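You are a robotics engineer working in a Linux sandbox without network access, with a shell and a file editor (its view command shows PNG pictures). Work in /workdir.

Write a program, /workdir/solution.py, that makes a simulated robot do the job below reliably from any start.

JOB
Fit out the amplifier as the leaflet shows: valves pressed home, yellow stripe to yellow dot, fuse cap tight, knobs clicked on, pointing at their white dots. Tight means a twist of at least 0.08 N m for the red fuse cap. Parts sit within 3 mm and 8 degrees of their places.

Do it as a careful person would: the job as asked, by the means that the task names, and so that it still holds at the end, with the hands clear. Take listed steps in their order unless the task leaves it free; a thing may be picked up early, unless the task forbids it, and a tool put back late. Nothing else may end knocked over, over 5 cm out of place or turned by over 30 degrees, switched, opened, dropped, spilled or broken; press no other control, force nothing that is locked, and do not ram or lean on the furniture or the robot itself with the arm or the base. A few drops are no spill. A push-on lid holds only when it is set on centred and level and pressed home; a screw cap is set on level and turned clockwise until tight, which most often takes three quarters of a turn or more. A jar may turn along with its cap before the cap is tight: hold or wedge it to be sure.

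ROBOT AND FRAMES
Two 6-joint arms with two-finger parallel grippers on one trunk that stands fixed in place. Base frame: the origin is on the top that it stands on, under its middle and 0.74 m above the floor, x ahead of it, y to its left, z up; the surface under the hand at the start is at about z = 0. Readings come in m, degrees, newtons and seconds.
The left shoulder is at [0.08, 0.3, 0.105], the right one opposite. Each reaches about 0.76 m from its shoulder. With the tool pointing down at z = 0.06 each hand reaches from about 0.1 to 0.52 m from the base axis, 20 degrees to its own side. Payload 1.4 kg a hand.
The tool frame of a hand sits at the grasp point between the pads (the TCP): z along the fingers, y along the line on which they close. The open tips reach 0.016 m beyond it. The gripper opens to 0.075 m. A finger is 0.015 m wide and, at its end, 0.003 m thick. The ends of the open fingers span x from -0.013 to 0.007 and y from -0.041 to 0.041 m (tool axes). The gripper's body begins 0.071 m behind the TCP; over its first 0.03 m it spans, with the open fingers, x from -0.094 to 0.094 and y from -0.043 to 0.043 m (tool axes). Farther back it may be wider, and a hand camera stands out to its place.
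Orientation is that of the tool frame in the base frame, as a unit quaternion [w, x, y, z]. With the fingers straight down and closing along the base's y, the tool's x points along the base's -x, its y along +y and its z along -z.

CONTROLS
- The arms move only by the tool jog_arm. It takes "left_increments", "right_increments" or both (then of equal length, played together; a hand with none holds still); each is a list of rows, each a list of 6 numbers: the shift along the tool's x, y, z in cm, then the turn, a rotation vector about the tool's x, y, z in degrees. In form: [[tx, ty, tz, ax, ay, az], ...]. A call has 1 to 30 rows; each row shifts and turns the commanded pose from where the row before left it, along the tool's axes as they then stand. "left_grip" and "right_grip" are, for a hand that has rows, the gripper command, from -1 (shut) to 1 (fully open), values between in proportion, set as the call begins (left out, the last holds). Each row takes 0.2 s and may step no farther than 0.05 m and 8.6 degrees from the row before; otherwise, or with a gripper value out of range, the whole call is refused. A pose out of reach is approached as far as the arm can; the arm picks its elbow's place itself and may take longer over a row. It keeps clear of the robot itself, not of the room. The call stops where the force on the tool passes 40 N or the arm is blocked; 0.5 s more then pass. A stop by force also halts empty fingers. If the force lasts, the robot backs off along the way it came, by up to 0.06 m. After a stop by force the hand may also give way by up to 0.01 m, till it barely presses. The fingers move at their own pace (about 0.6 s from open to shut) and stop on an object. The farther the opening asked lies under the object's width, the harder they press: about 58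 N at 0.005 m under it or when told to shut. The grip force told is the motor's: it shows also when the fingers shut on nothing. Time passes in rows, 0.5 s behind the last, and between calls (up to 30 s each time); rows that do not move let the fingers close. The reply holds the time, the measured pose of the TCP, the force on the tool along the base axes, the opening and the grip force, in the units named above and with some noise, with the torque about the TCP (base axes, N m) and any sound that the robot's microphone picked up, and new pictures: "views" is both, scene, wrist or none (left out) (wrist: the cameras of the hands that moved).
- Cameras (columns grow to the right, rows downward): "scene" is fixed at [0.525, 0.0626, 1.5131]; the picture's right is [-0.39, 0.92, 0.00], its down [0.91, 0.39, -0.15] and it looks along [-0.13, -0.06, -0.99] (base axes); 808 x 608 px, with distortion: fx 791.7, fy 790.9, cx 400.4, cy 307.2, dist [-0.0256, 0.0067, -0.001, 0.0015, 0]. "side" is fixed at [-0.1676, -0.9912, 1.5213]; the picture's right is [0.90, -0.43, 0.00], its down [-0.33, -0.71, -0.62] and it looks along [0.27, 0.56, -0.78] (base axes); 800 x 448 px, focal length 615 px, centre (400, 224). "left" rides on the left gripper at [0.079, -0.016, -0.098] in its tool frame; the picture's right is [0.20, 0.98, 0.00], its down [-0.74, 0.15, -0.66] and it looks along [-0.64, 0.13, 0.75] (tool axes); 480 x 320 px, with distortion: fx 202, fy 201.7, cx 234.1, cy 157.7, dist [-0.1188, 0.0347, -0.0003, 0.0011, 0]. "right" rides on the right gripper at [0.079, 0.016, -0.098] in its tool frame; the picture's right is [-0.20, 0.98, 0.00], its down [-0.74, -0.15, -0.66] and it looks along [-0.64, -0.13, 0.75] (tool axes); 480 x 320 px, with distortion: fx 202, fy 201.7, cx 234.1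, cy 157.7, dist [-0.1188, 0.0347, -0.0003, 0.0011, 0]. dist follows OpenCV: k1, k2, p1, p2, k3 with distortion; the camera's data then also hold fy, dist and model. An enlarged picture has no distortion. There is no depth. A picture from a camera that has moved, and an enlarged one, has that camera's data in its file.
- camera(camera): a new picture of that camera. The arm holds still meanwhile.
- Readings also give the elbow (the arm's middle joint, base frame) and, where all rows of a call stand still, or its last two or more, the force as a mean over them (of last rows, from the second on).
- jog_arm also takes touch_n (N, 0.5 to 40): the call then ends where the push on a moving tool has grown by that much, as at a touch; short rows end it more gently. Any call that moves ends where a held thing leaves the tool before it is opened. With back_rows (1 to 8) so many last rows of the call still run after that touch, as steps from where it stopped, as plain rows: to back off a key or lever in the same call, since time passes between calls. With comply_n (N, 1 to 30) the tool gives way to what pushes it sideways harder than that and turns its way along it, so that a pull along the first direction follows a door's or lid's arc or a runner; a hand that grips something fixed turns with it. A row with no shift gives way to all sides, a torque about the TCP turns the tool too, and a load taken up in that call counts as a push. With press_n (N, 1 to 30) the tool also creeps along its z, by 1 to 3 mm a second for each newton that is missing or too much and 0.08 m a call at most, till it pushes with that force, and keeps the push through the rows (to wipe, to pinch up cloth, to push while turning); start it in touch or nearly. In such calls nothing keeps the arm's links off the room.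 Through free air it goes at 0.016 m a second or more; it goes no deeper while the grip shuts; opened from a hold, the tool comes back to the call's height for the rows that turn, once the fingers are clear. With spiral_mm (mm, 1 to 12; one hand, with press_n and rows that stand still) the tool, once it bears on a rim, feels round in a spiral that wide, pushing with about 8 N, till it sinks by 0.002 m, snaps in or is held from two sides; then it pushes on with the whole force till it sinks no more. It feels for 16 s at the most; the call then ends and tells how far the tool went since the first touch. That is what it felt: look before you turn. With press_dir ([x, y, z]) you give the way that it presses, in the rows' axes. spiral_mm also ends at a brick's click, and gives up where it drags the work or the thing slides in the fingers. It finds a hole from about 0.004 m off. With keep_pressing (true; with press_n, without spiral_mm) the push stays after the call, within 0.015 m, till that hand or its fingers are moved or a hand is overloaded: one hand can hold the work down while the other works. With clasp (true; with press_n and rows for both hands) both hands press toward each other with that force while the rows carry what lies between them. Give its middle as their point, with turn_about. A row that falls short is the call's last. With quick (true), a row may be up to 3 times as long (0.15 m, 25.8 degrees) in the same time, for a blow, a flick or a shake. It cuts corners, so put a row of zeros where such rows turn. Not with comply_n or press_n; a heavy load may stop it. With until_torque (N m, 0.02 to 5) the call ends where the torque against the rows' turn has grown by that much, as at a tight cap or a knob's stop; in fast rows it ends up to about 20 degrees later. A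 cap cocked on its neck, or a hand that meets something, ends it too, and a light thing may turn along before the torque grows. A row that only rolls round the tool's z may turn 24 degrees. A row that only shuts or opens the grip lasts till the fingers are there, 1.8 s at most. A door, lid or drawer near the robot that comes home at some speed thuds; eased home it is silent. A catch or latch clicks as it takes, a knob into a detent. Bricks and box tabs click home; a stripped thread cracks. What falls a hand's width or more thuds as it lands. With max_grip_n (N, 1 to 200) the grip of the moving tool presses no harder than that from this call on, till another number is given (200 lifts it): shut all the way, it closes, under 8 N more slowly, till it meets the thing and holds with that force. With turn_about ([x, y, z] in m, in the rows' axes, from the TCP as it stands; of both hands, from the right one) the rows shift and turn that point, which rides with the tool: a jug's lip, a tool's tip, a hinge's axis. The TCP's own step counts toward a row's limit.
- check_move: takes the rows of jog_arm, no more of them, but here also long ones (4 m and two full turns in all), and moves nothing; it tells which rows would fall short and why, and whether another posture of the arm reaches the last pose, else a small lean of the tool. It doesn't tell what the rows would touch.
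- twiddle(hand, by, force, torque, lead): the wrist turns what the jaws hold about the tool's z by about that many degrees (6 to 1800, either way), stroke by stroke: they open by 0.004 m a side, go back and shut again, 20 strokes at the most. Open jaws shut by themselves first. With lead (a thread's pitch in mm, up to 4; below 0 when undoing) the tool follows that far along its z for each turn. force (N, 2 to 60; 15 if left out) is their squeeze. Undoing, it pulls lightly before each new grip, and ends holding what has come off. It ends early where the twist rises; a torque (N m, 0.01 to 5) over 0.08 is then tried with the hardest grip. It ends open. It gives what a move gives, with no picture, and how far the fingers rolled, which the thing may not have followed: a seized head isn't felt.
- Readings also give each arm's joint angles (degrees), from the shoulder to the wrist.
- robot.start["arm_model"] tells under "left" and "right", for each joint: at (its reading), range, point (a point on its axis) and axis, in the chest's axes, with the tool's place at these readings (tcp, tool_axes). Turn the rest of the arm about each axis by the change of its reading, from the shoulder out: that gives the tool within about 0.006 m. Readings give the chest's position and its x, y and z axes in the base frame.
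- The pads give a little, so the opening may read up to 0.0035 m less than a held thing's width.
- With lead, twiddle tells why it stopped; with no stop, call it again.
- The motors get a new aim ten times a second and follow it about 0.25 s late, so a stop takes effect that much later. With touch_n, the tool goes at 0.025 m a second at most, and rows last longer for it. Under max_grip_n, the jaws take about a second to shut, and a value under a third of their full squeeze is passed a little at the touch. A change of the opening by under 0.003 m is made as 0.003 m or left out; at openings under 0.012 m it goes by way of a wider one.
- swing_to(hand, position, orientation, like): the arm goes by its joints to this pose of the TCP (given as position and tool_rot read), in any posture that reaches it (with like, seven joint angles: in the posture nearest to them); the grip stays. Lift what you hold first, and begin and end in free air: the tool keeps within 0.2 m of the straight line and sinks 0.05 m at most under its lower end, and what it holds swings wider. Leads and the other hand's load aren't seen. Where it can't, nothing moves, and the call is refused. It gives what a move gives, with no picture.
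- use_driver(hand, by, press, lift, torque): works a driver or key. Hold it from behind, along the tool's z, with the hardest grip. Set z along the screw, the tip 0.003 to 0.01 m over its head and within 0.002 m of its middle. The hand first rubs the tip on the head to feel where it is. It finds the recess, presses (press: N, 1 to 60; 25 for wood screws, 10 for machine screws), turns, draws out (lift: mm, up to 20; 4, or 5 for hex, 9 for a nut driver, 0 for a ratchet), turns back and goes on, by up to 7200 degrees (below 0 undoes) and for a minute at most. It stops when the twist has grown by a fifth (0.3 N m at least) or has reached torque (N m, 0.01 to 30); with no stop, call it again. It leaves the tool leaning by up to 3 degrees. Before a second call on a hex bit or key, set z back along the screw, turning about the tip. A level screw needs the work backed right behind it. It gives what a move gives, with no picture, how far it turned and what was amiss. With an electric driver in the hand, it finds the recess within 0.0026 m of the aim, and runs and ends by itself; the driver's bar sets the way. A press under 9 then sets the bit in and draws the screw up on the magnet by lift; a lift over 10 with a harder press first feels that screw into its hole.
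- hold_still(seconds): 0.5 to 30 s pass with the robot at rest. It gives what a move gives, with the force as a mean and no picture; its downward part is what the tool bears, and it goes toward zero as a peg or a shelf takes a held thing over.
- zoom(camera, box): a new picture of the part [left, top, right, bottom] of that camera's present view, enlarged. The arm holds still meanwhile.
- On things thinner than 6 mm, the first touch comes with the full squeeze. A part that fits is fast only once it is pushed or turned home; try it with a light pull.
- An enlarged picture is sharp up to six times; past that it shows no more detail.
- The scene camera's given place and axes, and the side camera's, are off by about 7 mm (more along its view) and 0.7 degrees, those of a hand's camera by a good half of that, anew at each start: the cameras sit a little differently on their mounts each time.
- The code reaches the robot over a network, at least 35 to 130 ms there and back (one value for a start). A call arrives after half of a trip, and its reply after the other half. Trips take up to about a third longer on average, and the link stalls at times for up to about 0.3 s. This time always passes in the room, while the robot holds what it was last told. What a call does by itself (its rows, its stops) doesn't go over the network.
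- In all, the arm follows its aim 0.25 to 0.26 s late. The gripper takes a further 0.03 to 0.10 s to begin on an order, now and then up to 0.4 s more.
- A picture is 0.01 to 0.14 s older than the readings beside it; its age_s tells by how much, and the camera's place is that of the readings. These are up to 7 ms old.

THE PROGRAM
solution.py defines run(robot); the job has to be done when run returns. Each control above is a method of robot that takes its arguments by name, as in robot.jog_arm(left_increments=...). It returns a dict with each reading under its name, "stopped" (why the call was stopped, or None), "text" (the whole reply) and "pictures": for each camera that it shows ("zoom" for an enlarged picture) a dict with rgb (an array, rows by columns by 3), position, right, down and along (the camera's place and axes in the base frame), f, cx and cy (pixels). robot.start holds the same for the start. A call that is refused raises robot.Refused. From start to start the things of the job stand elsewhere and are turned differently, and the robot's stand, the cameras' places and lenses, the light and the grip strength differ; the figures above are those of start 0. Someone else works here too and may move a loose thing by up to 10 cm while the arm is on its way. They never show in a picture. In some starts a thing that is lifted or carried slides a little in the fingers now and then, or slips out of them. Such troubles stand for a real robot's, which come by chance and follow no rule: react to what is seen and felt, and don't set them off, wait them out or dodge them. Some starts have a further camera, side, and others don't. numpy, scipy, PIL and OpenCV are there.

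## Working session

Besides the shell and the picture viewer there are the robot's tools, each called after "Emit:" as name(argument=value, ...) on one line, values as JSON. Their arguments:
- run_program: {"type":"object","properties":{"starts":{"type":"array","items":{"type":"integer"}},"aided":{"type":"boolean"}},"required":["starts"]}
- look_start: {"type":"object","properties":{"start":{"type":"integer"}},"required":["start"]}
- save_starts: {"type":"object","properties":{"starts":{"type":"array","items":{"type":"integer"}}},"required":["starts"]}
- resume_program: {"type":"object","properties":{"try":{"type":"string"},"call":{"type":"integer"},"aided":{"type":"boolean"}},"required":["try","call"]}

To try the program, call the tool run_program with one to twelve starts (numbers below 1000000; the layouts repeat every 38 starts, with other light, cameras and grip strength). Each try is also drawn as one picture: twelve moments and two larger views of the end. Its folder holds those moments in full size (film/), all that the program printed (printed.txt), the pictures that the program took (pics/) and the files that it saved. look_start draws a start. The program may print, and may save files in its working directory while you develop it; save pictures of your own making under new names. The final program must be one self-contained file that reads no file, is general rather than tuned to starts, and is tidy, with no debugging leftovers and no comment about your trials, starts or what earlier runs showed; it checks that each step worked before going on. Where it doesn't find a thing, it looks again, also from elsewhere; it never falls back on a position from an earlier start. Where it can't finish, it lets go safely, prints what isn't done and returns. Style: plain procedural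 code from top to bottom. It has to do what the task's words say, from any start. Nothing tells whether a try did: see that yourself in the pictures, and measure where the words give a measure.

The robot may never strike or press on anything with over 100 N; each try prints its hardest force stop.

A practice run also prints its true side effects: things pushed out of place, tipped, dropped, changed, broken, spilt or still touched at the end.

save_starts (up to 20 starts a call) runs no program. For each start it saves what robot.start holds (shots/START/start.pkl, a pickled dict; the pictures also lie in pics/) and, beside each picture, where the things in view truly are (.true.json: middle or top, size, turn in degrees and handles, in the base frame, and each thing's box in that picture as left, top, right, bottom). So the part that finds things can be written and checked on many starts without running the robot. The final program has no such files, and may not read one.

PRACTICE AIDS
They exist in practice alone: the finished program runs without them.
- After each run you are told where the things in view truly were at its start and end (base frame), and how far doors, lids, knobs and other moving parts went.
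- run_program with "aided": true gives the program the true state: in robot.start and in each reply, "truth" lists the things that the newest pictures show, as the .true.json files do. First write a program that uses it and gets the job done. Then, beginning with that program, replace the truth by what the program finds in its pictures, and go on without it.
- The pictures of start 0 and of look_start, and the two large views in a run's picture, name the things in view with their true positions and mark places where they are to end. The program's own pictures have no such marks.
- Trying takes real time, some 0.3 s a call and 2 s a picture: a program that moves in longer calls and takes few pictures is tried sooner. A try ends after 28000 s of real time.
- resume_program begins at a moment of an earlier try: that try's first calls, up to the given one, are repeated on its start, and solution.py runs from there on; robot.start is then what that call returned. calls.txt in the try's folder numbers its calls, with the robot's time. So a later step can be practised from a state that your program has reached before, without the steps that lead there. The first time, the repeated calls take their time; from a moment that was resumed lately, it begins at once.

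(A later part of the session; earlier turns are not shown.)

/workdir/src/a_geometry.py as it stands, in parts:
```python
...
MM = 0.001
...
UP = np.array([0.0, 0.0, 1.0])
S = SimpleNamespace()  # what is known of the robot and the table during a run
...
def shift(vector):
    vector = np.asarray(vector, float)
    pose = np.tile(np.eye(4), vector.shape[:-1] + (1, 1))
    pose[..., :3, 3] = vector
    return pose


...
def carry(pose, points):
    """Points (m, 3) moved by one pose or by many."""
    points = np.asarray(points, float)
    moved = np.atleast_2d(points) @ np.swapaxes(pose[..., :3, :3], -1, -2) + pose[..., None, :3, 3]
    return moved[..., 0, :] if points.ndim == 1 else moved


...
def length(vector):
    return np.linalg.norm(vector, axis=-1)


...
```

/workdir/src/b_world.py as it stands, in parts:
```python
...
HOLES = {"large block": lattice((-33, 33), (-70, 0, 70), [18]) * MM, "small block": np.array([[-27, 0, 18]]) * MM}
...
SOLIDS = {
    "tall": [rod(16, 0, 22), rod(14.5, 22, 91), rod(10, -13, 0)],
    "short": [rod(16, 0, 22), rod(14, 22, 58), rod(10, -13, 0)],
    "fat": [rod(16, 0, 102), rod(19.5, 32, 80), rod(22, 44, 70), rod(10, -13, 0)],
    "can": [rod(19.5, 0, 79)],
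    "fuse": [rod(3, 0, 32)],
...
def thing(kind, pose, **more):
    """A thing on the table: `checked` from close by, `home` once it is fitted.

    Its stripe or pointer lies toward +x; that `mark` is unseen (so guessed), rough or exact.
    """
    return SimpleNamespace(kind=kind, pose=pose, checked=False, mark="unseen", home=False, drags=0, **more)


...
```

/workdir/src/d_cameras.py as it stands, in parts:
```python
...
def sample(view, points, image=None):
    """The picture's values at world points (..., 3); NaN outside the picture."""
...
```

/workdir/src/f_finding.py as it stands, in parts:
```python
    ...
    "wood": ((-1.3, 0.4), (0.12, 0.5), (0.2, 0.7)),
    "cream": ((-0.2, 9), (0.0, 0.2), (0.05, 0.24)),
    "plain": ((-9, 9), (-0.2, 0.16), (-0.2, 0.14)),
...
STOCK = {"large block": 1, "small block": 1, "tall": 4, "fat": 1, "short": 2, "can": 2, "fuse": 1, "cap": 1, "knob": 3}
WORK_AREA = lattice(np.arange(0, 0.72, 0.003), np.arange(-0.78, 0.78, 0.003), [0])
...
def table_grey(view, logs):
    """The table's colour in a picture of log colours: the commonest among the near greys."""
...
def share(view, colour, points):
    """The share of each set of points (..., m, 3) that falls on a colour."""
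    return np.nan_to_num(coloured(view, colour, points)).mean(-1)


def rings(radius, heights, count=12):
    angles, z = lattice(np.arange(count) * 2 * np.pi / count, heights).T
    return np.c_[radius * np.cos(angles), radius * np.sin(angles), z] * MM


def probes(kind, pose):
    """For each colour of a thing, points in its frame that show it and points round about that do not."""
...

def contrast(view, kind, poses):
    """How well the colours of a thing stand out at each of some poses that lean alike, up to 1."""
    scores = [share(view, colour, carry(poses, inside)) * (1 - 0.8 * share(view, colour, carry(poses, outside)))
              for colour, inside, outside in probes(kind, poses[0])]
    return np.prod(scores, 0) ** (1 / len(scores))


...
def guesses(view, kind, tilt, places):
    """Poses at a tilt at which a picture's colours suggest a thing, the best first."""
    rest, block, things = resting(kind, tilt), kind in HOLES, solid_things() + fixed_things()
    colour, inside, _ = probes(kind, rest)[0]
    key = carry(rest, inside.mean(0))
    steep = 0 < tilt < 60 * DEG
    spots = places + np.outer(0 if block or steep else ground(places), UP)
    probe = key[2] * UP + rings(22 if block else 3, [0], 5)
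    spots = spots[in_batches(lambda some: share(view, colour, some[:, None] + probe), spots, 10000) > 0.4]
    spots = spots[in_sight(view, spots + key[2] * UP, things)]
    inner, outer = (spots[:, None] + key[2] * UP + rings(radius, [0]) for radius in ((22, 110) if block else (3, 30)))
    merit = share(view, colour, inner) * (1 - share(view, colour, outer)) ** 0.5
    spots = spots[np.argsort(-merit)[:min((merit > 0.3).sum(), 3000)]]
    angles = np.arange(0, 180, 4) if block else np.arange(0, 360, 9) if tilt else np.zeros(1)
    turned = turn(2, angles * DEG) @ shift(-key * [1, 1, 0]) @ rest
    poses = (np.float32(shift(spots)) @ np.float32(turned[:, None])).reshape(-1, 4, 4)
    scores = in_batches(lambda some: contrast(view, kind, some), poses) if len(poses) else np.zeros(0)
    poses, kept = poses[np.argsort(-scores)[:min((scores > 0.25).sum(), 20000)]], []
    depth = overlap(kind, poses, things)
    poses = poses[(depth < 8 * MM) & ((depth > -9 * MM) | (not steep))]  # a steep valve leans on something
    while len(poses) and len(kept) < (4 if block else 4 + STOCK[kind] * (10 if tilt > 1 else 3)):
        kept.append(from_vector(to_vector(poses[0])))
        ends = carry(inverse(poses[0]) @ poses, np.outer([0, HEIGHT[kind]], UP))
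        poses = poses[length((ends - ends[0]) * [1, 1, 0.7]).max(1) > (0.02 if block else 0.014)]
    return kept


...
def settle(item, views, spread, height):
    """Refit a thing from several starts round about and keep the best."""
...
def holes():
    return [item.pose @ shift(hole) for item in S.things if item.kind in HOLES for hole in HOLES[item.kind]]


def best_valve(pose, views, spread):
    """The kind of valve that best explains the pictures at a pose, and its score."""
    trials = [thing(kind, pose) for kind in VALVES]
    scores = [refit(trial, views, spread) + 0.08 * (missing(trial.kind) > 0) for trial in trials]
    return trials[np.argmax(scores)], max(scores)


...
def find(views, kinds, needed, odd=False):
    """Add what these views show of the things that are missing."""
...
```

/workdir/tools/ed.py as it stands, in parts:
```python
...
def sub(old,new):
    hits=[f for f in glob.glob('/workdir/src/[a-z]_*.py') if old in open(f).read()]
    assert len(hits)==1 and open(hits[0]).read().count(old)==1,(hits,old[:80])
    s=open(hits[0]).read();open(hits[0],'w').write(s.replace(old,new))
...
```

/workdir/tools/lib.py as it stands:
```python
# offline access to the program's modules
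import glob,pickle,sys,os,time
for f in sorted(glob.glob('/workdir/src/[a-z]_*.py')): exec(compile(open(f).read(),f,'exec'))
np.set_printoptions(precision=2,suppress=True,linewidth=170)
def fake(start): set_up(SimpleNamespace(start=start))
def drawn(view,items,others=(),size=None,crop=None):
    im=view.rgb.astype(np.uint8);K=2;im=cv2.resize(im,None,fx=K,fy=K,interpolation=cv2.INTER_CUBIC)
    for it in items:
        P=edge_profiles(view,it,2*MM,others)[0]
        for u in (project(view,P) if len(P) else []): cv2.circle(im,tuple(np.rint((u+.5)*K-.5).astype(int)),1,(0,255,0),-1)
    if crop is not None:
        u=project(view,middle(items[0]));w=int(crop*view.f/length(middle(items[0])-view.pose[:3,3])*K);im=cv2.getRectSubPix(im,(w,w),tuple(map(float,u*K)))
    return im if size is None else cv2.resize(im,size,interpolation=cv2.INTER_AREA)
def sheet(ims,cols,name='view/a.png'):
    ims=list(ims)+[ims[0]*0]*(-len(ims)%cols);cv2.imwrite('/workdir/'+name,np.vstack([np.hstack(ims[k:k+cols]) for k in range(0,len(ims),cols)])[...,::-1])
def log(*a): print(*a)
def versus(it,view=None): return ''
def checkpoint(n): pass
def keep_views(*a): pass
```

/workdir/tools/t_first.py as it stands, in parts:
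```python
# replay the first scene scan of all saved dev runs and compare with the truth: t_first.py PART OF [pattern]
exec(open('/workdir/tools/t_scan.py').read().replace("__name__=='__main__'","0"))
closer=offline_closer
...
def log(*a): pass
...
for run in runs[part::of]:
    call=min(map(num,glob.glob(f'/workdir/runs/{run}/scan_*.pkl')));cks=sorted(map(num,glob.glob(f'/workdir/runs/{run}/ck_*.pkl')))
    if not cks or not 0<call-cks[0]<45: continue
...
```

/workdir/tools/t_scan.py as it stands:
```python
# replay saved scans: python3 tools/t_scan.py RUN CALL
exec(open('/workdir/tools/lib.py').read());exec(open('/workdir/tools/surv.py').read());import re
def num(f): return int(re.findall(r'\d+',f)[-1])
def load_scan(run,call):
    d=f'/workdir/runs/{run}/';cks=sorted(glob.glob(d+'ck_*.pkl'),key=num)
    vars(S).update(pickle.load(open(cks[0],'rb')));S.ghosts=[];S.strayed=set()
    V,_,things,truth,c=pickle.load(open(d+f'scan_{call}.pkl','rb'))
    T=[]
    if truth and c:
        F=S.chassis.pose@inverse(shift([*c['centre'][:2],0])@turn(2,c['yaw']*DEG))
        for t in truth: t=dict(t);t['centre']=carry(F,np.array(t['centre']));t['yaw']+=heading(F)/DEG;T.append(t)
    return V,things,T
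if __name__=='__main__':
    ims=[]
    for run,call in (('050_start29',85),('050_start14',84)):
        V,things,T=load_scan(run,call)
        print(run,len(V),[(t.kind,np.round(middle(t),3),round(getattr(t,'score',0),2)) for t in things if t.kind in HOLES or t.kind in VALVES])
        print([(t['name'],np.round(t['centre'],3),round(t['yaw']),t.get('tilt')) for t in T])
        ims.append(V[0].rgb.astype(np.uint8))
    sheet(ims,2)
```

```bash
cd /workdir; cat /tmp/bash_jobs.1000/b75d8a94d95b/stdout; grep -vE '!|MISS|rror' data/first_base.txt | cut -c1-150 | head -30
```

```text
51
040_start40 24s  la63 sm82 ta70 ta66 ta51!943 ta^71 ta^69 fa62 sh70 sh^71 ca53 ca53 fu74 ca70 kn71 kn71 kn70
040_start42 25s  la63 sm75 ta68 ta61 ta51!932 ta^67 ta^60 fa54 sh64 sh63 ca52 ca44 fu64 ca71 kn65 kn65 kn64
040_start51 21s  la73 sm74 ta70 ta67 ta62 ta^76 fa63 sh67 ca62 ca58 fu70 ca56 kn76 kn71 kn70 MISS-short(hid)
040_start60 41s  la71 sm57 ta66 ta64 ta^72 ta47!251 fa65 sh^70 sh^69 ca59 ca59 fu69 ca68 kn76 kn73 kn70 MISS-tall
040_start67 48s  sm77 ta62 ta46!410 ta46!44 ta44!44 fa66 sh65 ca66 ca56 fu65 ca64 kn79 kn73 kn72 MISS-large block MISS-tall^ MISS-tall^ MISS-tall^ MISS-short^
040_start68 33s  la67 sm65 ta72 ta63 ta^74 ta46!162 fa62 sh64 sh^74 ca61 ca56 fu71 ca57 kn78 kn73 kn71 MISS-tall
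040_start69 37s  la58 sm56 ta61 ta^71 ta^70 ta47!201 fa56 sh^70 sh^68 ca55 ca50 fu64 kn76 kn72 kn71 MISS-tall MISS-cap(hid)
042_start51 22s  la73 sm74 ta70 ta68 ta62 ta^76 fa64 sh67 ca62 ca57 fu70 ca56 kn76 kn71 kn70 MISS-short(hid)
042_start67 62s  sm77 ta61 ta46!52 ta45!44 ta45!46 fa66 sh65 sh42!522 ca66 ca55 fu65 ca60 kn79 kn73 kn72 MISS-large block MISS-tall^ MISS-tall^ MISS-tall^ MISS-short^
042_start69 38s  la58 sm56 ta61 ta^71 ta^70 ta47!200 fa59 sh^70 sh^68 ca55 ca50 fu62 kn75 kn71 kn71 MISS-tall MISS-cap(hid)
043_start65 27s  la60 sm72 ta63 ta58 ta58 ta53!956 ta^56 fa66 sh63 sh^62 ca51 ca50 fu66 ca65 kn67 kn67 kn66
043_start66 20s  la55 sm72 ta63 ta63 ta56 ta^62 fa55 sh63 sh^59 ca51 fu59 ca68 kn63 kn63 kn62 MISS-can
043_start67 51s  sm77 ta61 ta47!51 ta47!410 ta46!44 fa66 sh65 ca67 ca55 fu65 ca61 kn79 kn73 kn72 MISS-large block MISS-tall^ MISS-tall^ MISS-tall^ MISS-short^
044_start39 21s  la59 sm71 ta64 ta57 ta56 ta^74 fa^58 sh64 ca57 ca55 fu62 ca65 kn72 kn72 kn70 MISS-short(hid)
044_start40 22s  la63 sm83 ta70 ta66 ta51!943 ta^71 ta^69 fa63 sh70 sh^71 ca53 ca53 fu73 ca69 kn72 kn72 kn70
044_start74 24s  la53 sm77 ta65 ta64 ta^68 ta^65 ta^59!67 sh61 sh^69 ca59 ca52 fu67 ca68 kn70 kn66 kn65 MISS-fat^
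045_start77 24s  la62 sm73 ta66 ta61 ta57 ta^72 fa^60 sh62 ca57 ca57 fu67 ca67 kn74 kn72 kn69 MISS-short(hid)
045_start78 25s  la58 sm74 ta65 ta64 ta^72 ta^70 fa62 sh59 sh^71 ca55 ca50 fu62 kn65 kn64 MISS-cap(hid) MISS-knob(hid)
045_start81 30s  la58 sm70 ta65 ta62 ta61 ta^66 ta^52!70 sh68 sh^71 ca53 ca50 fu67 ca70 kn70 kn64 kn60 MISS-fat^
050_start14 49s  la58 sm55 ta71 ta58!30 ta56!34 ta67 fa66 sh55!8 sh^79 ca63 ca59 fu70 ca74 kn63 MISS-tall^ MISS-tall^ MISS-short^ MISS-knob MISS-knob
050_start29 54s  sm76 ta67 ta63!32 ta47!408 ta47!45 fa63 sh64 ca64 ca51 fu62!8 ca62 kn77 kn70 kn68 MISS-large block MISS-tall^ MISS-tall^ MISS-tall^ MISS-short^ MISS-fuse
050_start51 31s  la73 sm75 ta70 ta67 ta62 ta^76 fa64 sh67 ca61 ca58 fu70 ca56 kn76 kn71 kn70 MISS-short(hid)
050_start69 45s  la58 sm56 ta61 ta^71 ta^70 ta46!201 fa58 sh^70 sh^68 ca55 ca50 fu62 kn75 kn71 kn71 MISS-tall MISS-cap(hid)
040_start47 30s  la67 sm51 ta66 ta66 ta64 ta64 fa58 sh60 sh^73 ca53 ca52 fu68 ca70 kn65 kn65 kn65
040_start48 24s  la83 sm58 ta71 ta70 ta66 ta63 fa67 sh69 sh^67 ca59 ca55 fu69 ca69 kn72 kn70 kn66
042_start48 24s  la83 sm57 ta71 ta70 ta66 ta63 fa67 sh69 sh^67 ca59 ca55 fu69 ca69 kn72 kn70 kn66
042_start52 23s  la60 sm60 ta63 ta61 ta^69 ta^67 fa57 sh^68 sh^65 ca57 ca55 fu67 ca64 kn75 kn74 kn71
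042_start54 30s  la70 sm59 ta71 ta70 ta70 ta^70 fa69 sh^73 sh^69 ca57 ca56 fu71 ca75 kn69 kn69 kn58
042_start56 30s  la67 sm73 ta67 ta66 ta^69 ta^62 fa59 sh67 sh62 ca54 ca52 fu68 ca66 kn71 kn71 kn71
042_start60 53s  la70 sm56 ta65 ta64 ta^72 ta54 fa66 sh^70 sh^69 ca59 ca59 fu69 ca68 kn76 kn73 kn70
043_start54 24s  la70 sm59 ta71 ta70 ta70 ta^69 fa68 sh^73 sh^68 ca57 ca56 fu72 ca76 kn69 kn68 kn59
043_start62 24s  la60 sm71 ta69 ta62 ta^73 ta^65 fa61 sh64 sh^71 ca60 ca60 fu64 ca59 kn81 kn73 kn73
043_start63 25s  la67 sm61 ta62 ta61 ta^60 ta^60 fa57 sh59 sh56 ca57 ca54 fu66 ca63 kn69 kn69 kn67
044_start38 25s  la78 sm59 ta71 ta68 ta63 ta^68 fa62 sh69 sh^73 ca59 ca59 fu70 ca74 kn61 kn61 kn52
044_start41 22s  la69 sm78 ta72 ta68 ta68 ta^72 fa62 sh68 sh^68 ca57 ca55 fu70 ca69 kn69 kn69 kn67
044_start71 25s  la62 sm57 ta69 ta64 ta59 ta^68 fa60 sh^71 sh^62 ca52 ca49 fu65 ca68 kn65 kn64 kn56
044_start72 30s  la67 sm77 ta70 ta68 ta68 ta^76 fa66 sh63 sh^74 ca64 ca64 fu64 ca68 kn77 kn76 kn74
044_start75 25s  la74 sm77 ta65 ta65 ta65 ta^75 fa69 sh64 sh61 ca57 ca48 fu67 ca69 kn71 kn71 kn68
045_start76 23s  la72 sm55 ta65 ta64 ta58 ta^72 fa55 sh69 sh^75 ca57 ca54 fu69 ca72 kn67 kn67 kn66
045_start79 29s  la69 sm79 ta67 ta64 ta59 ta^71 fa59 sh66 sh^64 ca57 ca57 fu66 ca70 kn72 kn70 kn69
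045_start80 31s  la73 sm80 ta71 ta70 ta^69 ta^67 fa61 sh69 sh67 ca59 ca58 fu73 ca66 kn70 kn69 kn66
045_start82 26s  la64 sm69 ta62 ta59 ta57 ta^65 fa58 sh60 sh^58 ca54 ca50 fu61 ca66 kn70 kn66 kn65
045_start83 30s  la64 sm75 ta68 ta65 ta62 ta^71 fa^66 sh68 sh65 ca61 ca57 fu63 ca62 kn74 kn72 kn70
045_start84 30s  la61 sm59 ta60 ta60 ta58 ta^68 fa64 sh^63 sh^63 ca55 ca52 fu64 ca63 kn72 kn67 kn67
045_start85 35s  la76 sm55 ta69 ta69 ta68 ta66 fa62 sh67 sh^74 ca59 ca58 fu70 ca70 kn71 kn69 kn68
045_start86 32s  la79 sm56 ta65 ta64 ta64 ta64 fa66 sh67 sh^67 ca59 ca56 fu63 ca61 kn74 kn74 kn72
045_start87 27s  la60 sm68 ta57 ta57 ta55 ta^65 fa58 sh65 sh^61 ca57 ca53 fu59 ca63 kn75 kn70 kn70
050_start113 32s  la70 sm72 ta66 ta64 ta64 ta^72 fa70 sh63 sh59 ca52 ca49 fu61 ca70 kn72 kn71 kn69
050_start265 38s  la71 sm77 ta69 ta67 ta66 ta^69 fa66 sh71 sh61 ca64 ca55 fu67 ca70 kn74 kn71 kn70
050_start43 26s  la48 sm72 ta64 ta61 ta59 ta^63 fa^54 sh70 sh^54 ca55 ca51 fu64 ca68 kn69 kn69 kn67
050_start6 31s  la62 sm73 ta58 ta58 ta58 ta^62 fa56 sh58 sh^60 ca56 ca46 fu60 ca66 kn73 kn71 kn70
```

```bash
cd /workdir; export OMP_NUM_THREADS=1 OPENBLAS_NUM_THREADS=1; cat tools/ed.py; cat > /tmp/d2.py <<'E'
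exec(open('/workdir/tools/t_scan.py').read().replace("__name__=='__main__'","0"))
closer=offline_closer
V,things,T=load_scan('050_start14',84)
view=V[0];logs=np.log(cv2.GaussianBlur(np.float32(view.rgb),(0,0),.6)+12);g=table_grey(view,logs);print('grey',np.exp(g)-12)
ims=[]
for t in T:
    if 'knob' in t['name']:
        p=shift(t['centre']*[1,1,0]);it=thing('knob',p);v=closer(V,it)
        L=sample(view,carry(p,probes('knob',p)[0][1]),logs)-g
        print(t['centre'],'contrast',contrast(view,'knob',p[None]),'light',L.mean(1).mean(),'r-g',np.percentile(L[:,0]-L[:,1],[10,50,90]),'g-b',np.percentile(L[:,1]-L[:,2],[10,50,90]),'settle',settle(it,[v],3*MM,0))
        ims.append(drawn(view,[it],size=(300,300),crop=.15))
print([np.round(p[:3,3],3) for p in guesses(view,'knob',0,WORK_AREA)])
sheet(ims,3)
E
python3 /tmp/d2.py
```

```text
import glob
def sub(old,new):
    hits=[f for f in glob.glob('/workdir/src/[a-z]_*.py') if old in open(f).read()]
    assert len(hits)==1 and open(hits[0]).read().count(old)==1,(hits,old[:80])
    s=open(hits[0]).read();open(hits[0],'w').write(s.replace(old,new))
def redef(name,new):
    import re
    for f in glob.glob('/workdir/src/[a-z]_*.py'):
        s=open(f).read();m=re.search(r'^def %s\(.*?(?=^\S|\Z)'%name,s,re.S|re.M) if ('def %s('%name) in s else None
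        if m:
            m=re.compile(r'^def %s\(.*?\n(?=\n\n\S|\Z)'%name,re.S|re.M).search(s)
            open(f,'w').write(s[:m.start()]+(new.strip('\n')+'\n' if new else '')+s[m.end()+(0 if new else 2):]);return
    raise KeyError(name)
grey [177.75 181.51 186.56]
[ 0.14 -0.24  0.01] contrast [0.] light -0.73475593 r-g [0.1  0.12 0.14] g-b [0.17 0.2  0.25] settle 0.4491376082804595
[ 0.22 -0.19  0.01] contrast [0.26] light -0.5065582 r-g [0.08 0.09 0.15] g-b [0.16 0.19 0.27] settle 0.525627552888242
[ 0.21 -0.33  0.01] contrast [0.71] light -0.0969017 r-g [0.05 0.06 0.1 ] g-b [0.11 0.12 0.21] settle 0.6380009525734319
[array([ 0.21, -0.33,  0.  ]), array([0.51, 0.52, 0.  ]), array([0.51, 0.56, 0.  ]), array([0.51, 0.64, 0.  ]), array([0.41, 0.56, 0.  ]), array([0.51, 0.6 , 0.  ]), array([0.49, 0.56, 0.  ]), array([0.5 , 0.47, 0.  ]), array([0.41, 0.51, 0.  ]), array([0.47, 0.56, 0.  ]), array([0.4 , 0.64, 0.  ]), array([0.51, 0.43, 0.  ]), array([0.43, 0.56, 0.  ])]
```

View /workdir/view/a.png

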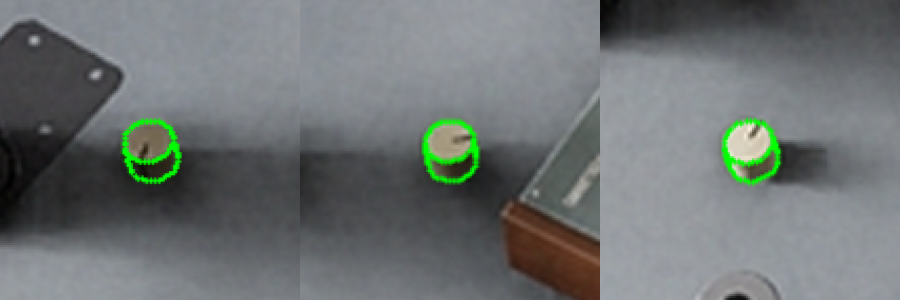

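```bash
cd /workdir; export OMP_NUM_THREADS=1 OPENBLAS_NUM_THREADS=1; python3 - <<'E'
exec(open('tools/ed.py').read())
sub('"cream": ((-0.2, 9), (0.0, 0.2), (0.05, 0.24)),','"cream": ((-0.9, 9), (0.0, 0.2), (0.05, 0.27)),')
sub('''    probe = key[2] * UP + rings(22 if block else 3, [0], 5)
''','''    radii = (SOLIDS[kind][0][1][:2].min() / MM - 6, 110) if block else (3, 30)  # on the thing, and round it
    probe = key[2] * UP + rings(radii[0], [0], 5)
''')
sub('''for radius in ((22, 110) if block else (3, 30)))''','''for radius in radii)''')
sub('''(4 if block else 4 + STOCK''','''(6 if block else 4 + STOCK''')
E
cat > tools/t_holes.py <<'E'
exec(open('/workdir/tools/t_scan.py').read().replace("__name__=='__main__'","0"))
closer=offline_closer
def log(*a): pass
part,of=int(sys.argv[1]),int(sys.argv[2])
runs=[l.split()[0] for l in open('/workdir/data/first_base.txt')]
runs=list({r.split('_')[1]:r for r in runs}.values())
for run in runs[part::of]:
    call=min(map(num,glob.glob(f'/workdir/runs/{run}/scan_*.pkl')))
    V,things,T=load_scan(run,call);t0=time.time()
    find(V,HOLES,.4);s=' '.join('%s%d'%(t.kind[:2],t.score*100) for t in S.things[2:])+' |'
    for hole in holes():
        rim,view=carry(hole,rings(13,[.5],24)),closer(V,thing('short',hole))
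        if share(view,'wood',rim)<.6:
            it,sc=best_valve(hole,[view],1.5*MM)
            t=[t for t in T if 'valve' in t['name'] and t['tilt']<5 and length((t['centre']-hole[:3,3])[:2])<.012]
            s+=' %s%d%s'%(it.kind[:2],sc*100,'' if t and it.kind in t[0]['name'] else '(%s)'%t[0]['name'][:2] if t else '!')
    print(run,'%.0fs'%(time.time()-t0),s,flush=True)
E
time (python3 tools/t_holes.py 0 2 > /tmp/f0.txt 2>&1 & python3 tools/t_holes.py 1 2 > /tmp/f1.txt 2>&1; wait); sort /tmp/f0.txt /tmp/f1.txt
```

```text
040_start42 8s sm75 la63 | ta60 ta67
040_start47 6s la67 sm51 | sh73
040_start68 5s la67 sm65 | sh74 ta74
042_start48 6s la83 sm57 | sh68
042_start52 7s sm60 la60 | sh68 ta69 sh65 ta67
042_start56 6s sm73 la67 | ta69 ta62
042_start60 8s la70 sm56 | sh69 ta72 sh69
043_start54 6s la70 sm59 | ta69 sh68 sh73
043_start62 7s sm71 la60 | ta73 sh71 ta65
043_start63 6s la67 sm61 | ta60 ta60
043_start65 7s sm72 la60 | ta63 sh62
043_start66 5s sm72 la55 | ta62 sh59
043_start67 8s sm77 la56 | ta76 sh77 ta74 ta76
044_start38 7s la78 sm59 | ta68 sh73
044_start39 5s sm71 la59 | fa57 ta74
044_start40 8s sm83 la63 | ta69 sh71 ta71
044_start41 6s sm78 la69 | ta72 sh68
044_start71 8s la62 sm57 | ta68 sh62 sh71
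044_start72 6s sm77 la67 | ta75 sh74
044_start74 6s sm77 la53 | ta59(fa) ta68 sh69 ta65
044_start75 5s sm77 la74 | ta75
045_start76 8s la72 sm55 | ta72 sh75
045_start77 7s sm73 la62 | fa60 ta72
045_start78 8s sm74 la58 | ta70 sh71 ta72
045_start79 8s sm79 la69 | ta71 sh65
045_start80 7s sm80 la73 | ta69 ta67
045_start81 5s sm70 la58 | ta52(fa) ta66 sh71
045_start82 6s sm69 la64 | ta65 sh58
045_start83 11s sm75 la64 | fa66 ta72
045_start84 6s la61 sm59 | ta68 sh63 sh63
045_start85 6s la76 sm55 | sh74
045_start86 7s la79 sm56 | sh67
045_start87 6s sm68 la60 | ta65 sh61
050_start113 7s sm72 la70 | ta72
050_start14 10s la58 sm55 | ta77 sh79 ta70 sh79
050_start265 10s sm77 la71 | ta70
050_start29 6s sm76 la56 | ta75 sh74 ta75 ta74
050_start43 6s sm72 la49 | fa54 ta63 sh54
050_start51 8s sm75 la73 | ta76
050_start6 6s sm73 la62 | ta62 sh60
050_start69 8s la58 sm56 | ta71 sh70 ta70 sh68
real	2m30.520s
user	4m35.357s
sys	0m1.200s
```

```bash
cd /workdir; export OMP_NUM_THREADS=1 OPENBLAS_NUM_THREADS=1; cat dev/askew_test.py; grep -h -A6 "=== askew" runs/050_*/log.txt | cut -c1-200 | head -70
```

```text
plain_press, plain_fetch = press_home, fetch
S.left_once = False
def press_home(hand, goal):
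    if S.leave and not S.left_once:
        S.left_once = True; item = S.arm[hand].held
        let_go(hand, S.arm[hand].route.width + 8 * MM, goal); forget(item); print('left in socket')
        raise Setback('TEST: left in the socket')
    return plain_press(hand, goal)
def forced(item, seat, least):
    global lattice
    keep = lattice
    lattice = lambda *a: (lambda r: r[np.abs(r[:, 0]) >= least * DEG - 1e-6] if len(a) == 2 and len(a[0]) == 9 else r)(keep(*a))
    try: return plan_askew(item, seat)
    finally: lattice = keep
def fetch(kind, seat):
    inspect_new()
    for item in sorted(loose(kind), key=lambda i: -taking_costs(i, i.pose).min()):
        if abs(item.pose[2, 2]) < .35 and S.force:
            r = forced(item, seat, 0 if taking_costs(item, item.pose).min() > 4.5 else S.force[-1])
            if r and r.cost < 20:
                S.force.pop()
                log('=== FORCED askew', kind, r.hand, r.cost, to_vector(r.skew) * np.repeat([1000, 1 / DEG], 3), (item.pose @ r.skew @ r.grip)[:3, 2], r.opening * 1000, r.width * 1000)
                return pick_up(r)
    return plain_fetch(kind, seat)
def test():
    prepare()
    wedged = [i for i in S.things if i.kind in VALVES and taking_costs(i, i.pose).min() > 6]
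    S.leave = not wedged
    for kind, angle in [(i.kind, 0) for i in wedged[:1]] + [('tall', 30)] + [('fat', 20), ('short', 40)] * (not wedged):
        S.force = [angle]
        seat = next((S.chassis.pose @ s for k, s in seats() if k == kind and not fitted(k, S.chassis.pose @ s)), None)
        fit_part(kind, seat); report('fitted ' + kind)
    for hand in SIDE: withdraw(hand)
def run(robot):
    begin(robot); guarded(test)
```

```bash
cd /workdir; for f in runs/050_*/log.txt; do echo "## $f"; grep -A7 "askew" $f | grep -vE "resync|tap|sink|felt|change |key" | cut -c1-190 | head -24; done | head -130
```

```text
## runs/050_start113/log.txt
[143] === FORCED askew tall left 3.61 [ 29.9  13.8   8.8  12.4 -27.3   0.8] [ 0.1 -0.  -1. ] 55.50 29.00
[147] reach tall left 0.65 [ 0.  -0.5  0.2] | err [ 1.  -0.6  1.4] lean 91/92
[158] hold 0.36 0.55 apart 1 SLID moved [ 6.  -2.2  4.3] [-0.1 -1.3 -2.2] w 27.7 | err [ 1.8  1.9 -1.7] lean 90/92
[158]   spin rough ((0.0), (-0.53), 0)
[158] put tall [282.7 240.6  19.1] lean 92 tilt 89
[161] hold 0.67 0.54 apart 0  moved [ 1.7  0.5 -1.4] [-0.   1.1  0.3] w 27.4 | err [ 1.4 -0.5 -1.3] lean 93/93
[161]   spin rough ((0.0), (-0.53), 0)
--
[270] === FORCED askew fat left 2.72 [-18.1   7.6   3.4   7.2  18.5  -2.7] [ 0.1 -0.5 -0.8] 63.29 44.00
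[274] reach fat left 0.63 [1.  0.1 0.2] | err [0.3 2.1 2.3] lean 98/98
[291] hold 0.62 0.50 apart 0  moved [-0.6  4.9  2.1] [-1.7 -1.9  3.3] w 42.3 | err [-0.1  1.4  2.5] lean 97/98
[291]   spin rough ((0.92), (0.2), 16)
[291] put fat [410.1 161.9  18. ] lean 0 tilt 65
[293] hold 0.58 0.48 apart 0  moved [-0.7  4.5  3. ] [-1.7 -2.6  3.3] w 42.3 | err [ 0.2 -0.6  0.7] lean 1/2 spin -5
[293]   spin rough ((0.98), (0.13), 11)
[294]   block 0.48 0.86 [3.7 0.9 0. ] | err [4.4 0.1 0. ] lean 0/0
--
[352] === FORCED askew short right 2.69 [  3.7   0.2   0.7   0.7 -19.8   2.5] [ 0.2  0.  -1. ] 50.52 32.00
[355] reach short right 0.66 [-0.6  1.6 -0.4] | err [ 1.2 -0.2 -0.8] lean 97/96
[366] hold 0.48 0.41 apart 0  moved [-1.6 -0.   0.4] [-0.4 -1.1 -1.3] w 35.3 | err [-0.6 -4.1  0.2] lean 96/96
[366]   spin rough ((0.18), (0.02), 8)
[366] put short [ 254.4 -375.1   21.2] lean 97 tilt 104
[368] hold 0.45 0.41 apart 0  moved [-2.3  0.4 -0.1] [-0.6  2.5 -1.4] w 35.3 | err [-3.  -1.3  0.7] lean 101/97
[368]   spin rough ((0.0), (-0.06), 0)
## runs/050_start14/log.txt
[432] === FORCED askew tall left 0.98 [0. 0. 0. 0. 0. 0.] [ 0.2  0.  -1. ] 36.00 29.00
[435] reach tall left 0.63 [-0.6 -0.7 -0.7] | err [-2.6  0.5 -0.7] lean 91/92
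[443] hold 0.64 0.51 apart 0  moved [-0.3 -0.4 -0. ] [ 0.1 -0.1  0. ] w 27.2 | err [-2.9  1.5 -0.4] lean 91/91
[443]   spin rough ((0.06), (0.32), 133)
[443] put tall [117.3  20.6  19.1] lean 92 tilt 78
[445] hold 0.68 0.53 apart 0  moved [-0.4 -0.6 -0. ] [ 0.1 -0.2  0.1] w 27.2 | err [-3.2 -3.2 -1.5] lean 92/92
[445]   spin rough ((0.02), (0.26), 141)
--
[523] === FORCED askew tall left 2.75 [-5.4 -0.8  1.5 -4.9 29.6 -0.9] [-0. -0. -1.] 58.96 32.00
[526] reach tall left 0.72 [-0.2 -1.  -1.2] | err [-3.8 -0.6 -2.2] lean 91/92
[533] hold 0.34 0.00 apart 0  moved [1.2 1.7 0.3] [-0.6  1.8  0.7] w 35.8 | err [-13.6   4.   -0.9] lean 89/92
[533]   spin rough ((0.26), (0.03), 11)
[533] put tall [117.3  20.6  19.1] lean 92 tilt 88
[535] hold 0.29 0.00 apart 0  moved [1.8 0.4 0.1] [-0.1  0.5 -0.2] w 35.8 | err [-12.3   8.1   0.3] lean 93/99
[535]   spin rough ((0.26), (0.06), 15)
## runs/050_start265/log.txt
[136] === FORCED askew short right 2.38 [-4.5 -7.7  0.2 -8.6  5.  -0.8] [ 0.2  0.1 -1. ] 58.08 32.00
[139] reach short right 0.60 [ 1.8 -0.3 -0.3] | err [ 1.9 -0.6 -1.4] lean 93/96
[149] hold 0.60 0.53 apart 0  moved [-3.7 -0.7  0.1] [ 0.1  4.3 -0.4] w 31.3 | err [ 2.2 -0.6 -1.6] lean 98/96
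[149]   spin unseen ((0.0), (-0.55), 0)
[149] put short [274.4 155.1  21.2] lean 97 tilt 109
[153] hold 0.62 0.56 apart 0  moved [-3.5 -0.6  0.5] [-0.   1.8 -0.7] w 31.3 | err [-0.7  0.7 -1.5] lean 95/96
[153]   spin unseen ((0.0), (-0.58), 0)
--
[236] === FORCED askew tall left 3.29 [ 29.5  14.7   8.8  13.4 -26.8  -0.1] [-0.1  0.  -1. ] 55.50 29.00
[239] reach tall left 0.64 [ 0.7 -0.2 -0.2] | err [ 0.3 -0.3  1.3] lean 91/92
[247] hold 0.36 0.54 apart 10 SLID moved [ 9.4 -0.5  0.7] [-0.   0.2 -0.3] w 27.3 | err [ 0.3 -0.   0.6] lean 91/92
[247]   spin rough ((0.0), (-0.66), 0)
[247] put tall [322.7 280.6  19.1] lean 92 tilt 90
[249] hold 0.76 0.58 apart 0  moved [ 0.4  0.1 -0.5] [-0.   0.4 -0. ] w 27.3 | err [0.7 0.3 1.1] lean 92/92
[249]   spin rough ((0.0), (-0.66), 0)
## runs/050_start29/log.txt
[642] === FORCED askew tall left 2.79 [  5.5   0.6   1.5   2.7 -29.9   1.1] [ 0.1 -0.2 -1. ] 58.96 32.00
[647] reach tall left 0.72 [-0.1  1.2 -1.3] | err [ 0.6  1.  -0.2] lean 92/92
[659] hold 0.31 0.00 apart 0  moved [ 0.5 -0.6  0.4] [0.2 1.9 0.1] w 35.6 | err [-4.4 -8.7 -0.4] lean 90/92
[659]   spin rough ((0.01), (0.32), 144)
[659] put tall [117.3   0.6  19.1] lean 92 tilt 103
[662] hold 0.29 0.35 apart 13 SLID moved [ 9.9 -0.4  1.7] [-0.  58.9 -0.6] w 35.6 | err [ 8.5 -9.8 31.1] lean 36/89
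[662]   spin rough ((0.16), (-0.01), -6)
--
[1327] === FORCED askew fat left 1.30 [ 19.    4.9   3.4   4.5 -19.3   2.9] [ 0.6 -0.5 -0.6] 63.29 44.00
[1330] reach fat left 0.58 [-0.2 -2.5 -1.3] | err [-0.6 -1.4 -0.1] lean 97/98
[1353] hold 0.35 0.00 apart 0  moved [2.  0.8 1.7] [ 0.2 -2.8  0.1] w 44.2 | err [0.4 0.9 0. ] lean 96/100
[1353]   spin rough ((0.0), (-0.4), 0)
[1353] put fat [174.7   3.7  32.2] lean 98 tilt 145
[1355] hold 0.31 0.00 apart 0  moved [1.3 1.6 1.2] [ 0.3 -1.9  0.3] w 44.2 | err [0.8 2.2 0.4] lean 99/101
[1355]   spin rough ((0.0), (-0.4), 0)
## runs/050_start43/log.txt
[117] === FORCED askew short right 4.44 [ -1.    0.5   2.3  -4.6 -19.3   2.3] [-0.1  0.1 -1. ] 74.26 28.00
[120] reach short right 0.66 [-0.5  1.1 -0.6] | err [-1.9 -0.2  0.2] lean 96/96
[129] hold 0.66 0.51 apart 0  moved [ 4.1 -0.5  0.7] [ 0.1 -2.2 -0.2] w 25.0 | err [-1.7 -0.   0.8] lean 94/96
[129]   spin exact ((1.0), (0.33), 18)
[129] put short [ 314.4 -204.9   21.2] lean 97 tilt 103
[131] hold 0.68 0.53 apart 0  moved [ 3.7 -0.8 -0.5] [-0.1 -0.2 -0.7] w 25.0 | err [-1.4  0.5  0.5] lean 99/99
[131]   spin exact ((1.0), (0.31), -2)
--
[181] === FORCED askew tall left 2.75 [-5.4  0.8  1.5  3.9 29.7 -1.2] [ 0.1 -0.4 -0.9] 58.96 32.00
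[184] reach tall left 0.66 [ 0.9  0.1 -1.1] | err [-0.3  0.1 -0. ] lean 91/92
[194] hold 0.41 0.41 apart 0  moved [-1.  -1.2  0.4] [ 0.3 -0.  -0.5] w 35.9 | err [-12.2  -2.8  -1.5] lean 91/92
[194]   spin rough ((0.06), (0.11), 5)
[194] put tall [ 77.3 539.4  19.1] lean 92 tilt 67
[197] hold 0.38 0.38 apart 0  moved [ 0.3 -1.8  0.3] [0.7 1.5 0.1] w 35.9 | err [11.2  5.6  1. ] lean 90/93
[197]   spin rough ((0.04), (0.1), 3)
## runs/050_start51/log.txt
[170] === FORCED askew tall left 2.75 [  2.7   4.8   1.5  26.  -15.    0.9] [ 0.2  0.1 -1. ] 58.96 32.00
[173] reach tall left 0.65 [ 0.3 -0.4 -1.1] | err [-2.2 -1.2 -1.2] lean 91/92
[184] hold 0.28 0.00 apart 0  moved [ 1.1  1.8 -0.1] [-0.8  0.6 -1. ] w 35.7 | err [-10.3   8.7  -0.2] lean 90/92
[184]   spin unseen ((0.04), (0.45), 106)
[184] put tall [117.3  60.6  19.1] lean 92 tilt 77
[186] hold 0.26 0.00 apart 0  moved [-0.3 -0.9  0. ] [ 0.2 -0.2 -0.8] w 35.7 | err [ 2.8 -8.5 -3.4] lean 92/89
[186]   spin unseen ((0.0), (-0.62), 0)
--
[285] === FORCED askew fat right 1.22 [ 15.2  12.5   3.4  12.3 -15.6   2.4] [ 0.1  0.4 -0.9] 63.29 44.00
[289] reach fat right 0.57 [2.  1.8 0.5] | err [-0.8  3.5  0.4] lean 97/98
[303] hold 0.26 0.00 apart 0  moved [-1.7 -0.9 -0.7] [-0.1  1.4 -0.4] w 44.7 | err [-2.3  5.  -0.7] lean 99/98
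[303]   spin rough ((0.0), (-0.36), 0)
[303] put fat [ 205.3 -123.7   32.2] lean 98 tilt 121
[305] hold 0.29 0.00 apart 0  moved [-1.3 -1.  -0.4] [-0.4  0.9 -0.8] w 44.6 | err [-5.7 -1.8 -2.8] lean 98/98
[305]   spin rough ((0.0), (-0.36), 0)
--
[424] === FORCED askew short left 6.12 [ 24.3   1.3   8.9   1.2 -39.9   2.6] [-0.  -0.4 -0.9] 65.37 28.00
[429] reach short left 0.71 [0.6 0.4 2.5] | err [-2.1 -2.1 -1.4] lean 96/96
[437] SETBACK the left arm stopped: row 2 (row 2: the arm would meet the robot's body; short by 0.009 m and 0.0 degrees) 
[447] scan scene sh68 missing []
[453] inspect short 2 [(0.69)] 0.69 rough ((0.0), (-0.66), 0)  | err [-3.2 -2.1 -1.1] lean 96/96
[453] === leg short right cost 5.6 at [ 38.3 -60.3   1.5] lean 98 unseen tilt 56 h 41 open 42 t 759
[459] reach short right 0.53 [0.  0.2 1.5] | err [ 1.9  0.3 -0.1] lean 99/100
## runs/050_start6/log.txt
[134] === FORCED askew tall left 3.48 [ 23.3  23.4   7.   21.2 -21.3   0.7] [-0.1 -0.1 -1. ] 69.50 29.00
[138] reach tall left 0.60 [ 1.1 -0.9 -0.9] | err [-0.9 -0.1 -0.5] lean 91/92
[149] hold 0.64 0.48 apart 0  moved [-0.3 -0.3  0.6] [ 0.2 -0.7  0.1] w 27.2 | err [-1.1  0.1 -1.2] lean 90/91
[149]   spin unseen ((0.02), (0.41), 84)
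[149] put tall [362.7 300.6  19.1] lean 92 tilt 89
[151] hold 0.64 0.49 apart 0  moved [-0.3 -0.7 -0.1] [ 0.2  0.1 -0.2] w 27.2 | err [-1.5  1.6 -1. ] lean 92/93
[151]   spin unseen ((0.0), (0.88), 156)
--
[250] === FORCED askew fat left 1.50 [-10.3 -16.9   3.5 -17.2  10.   -2.1] [ 0.5 -0.6 -0.6] 63.29 44.00
[253] reach fat left 0.57 [-0.6 -0.2  0.4] | err [-1.7 -0.2  1.3] lean 97/98
[270] hold 0.44 0.00 apart 0  moved [ 0.5  2.  -0.3] [ 1.2 -0.2  0.8] w 42.4 | err [-4.8  2.8  2.4] lean 98/100
[270]   spin unseen ((0.0), (-0.25), 0)
[270] put fat [154.7  43.7  32.2] lean 98 tilt 148
[273] hold 0.52 0.40 apart 0  moved [ 1.2  1.6 -2. ] [1.1 0.3 0.7] w 42.4 | err [-5.2  6.   1.9] lean 99/102
[273]   spin unseen ((0.0), (-0.04), -159)
--
```

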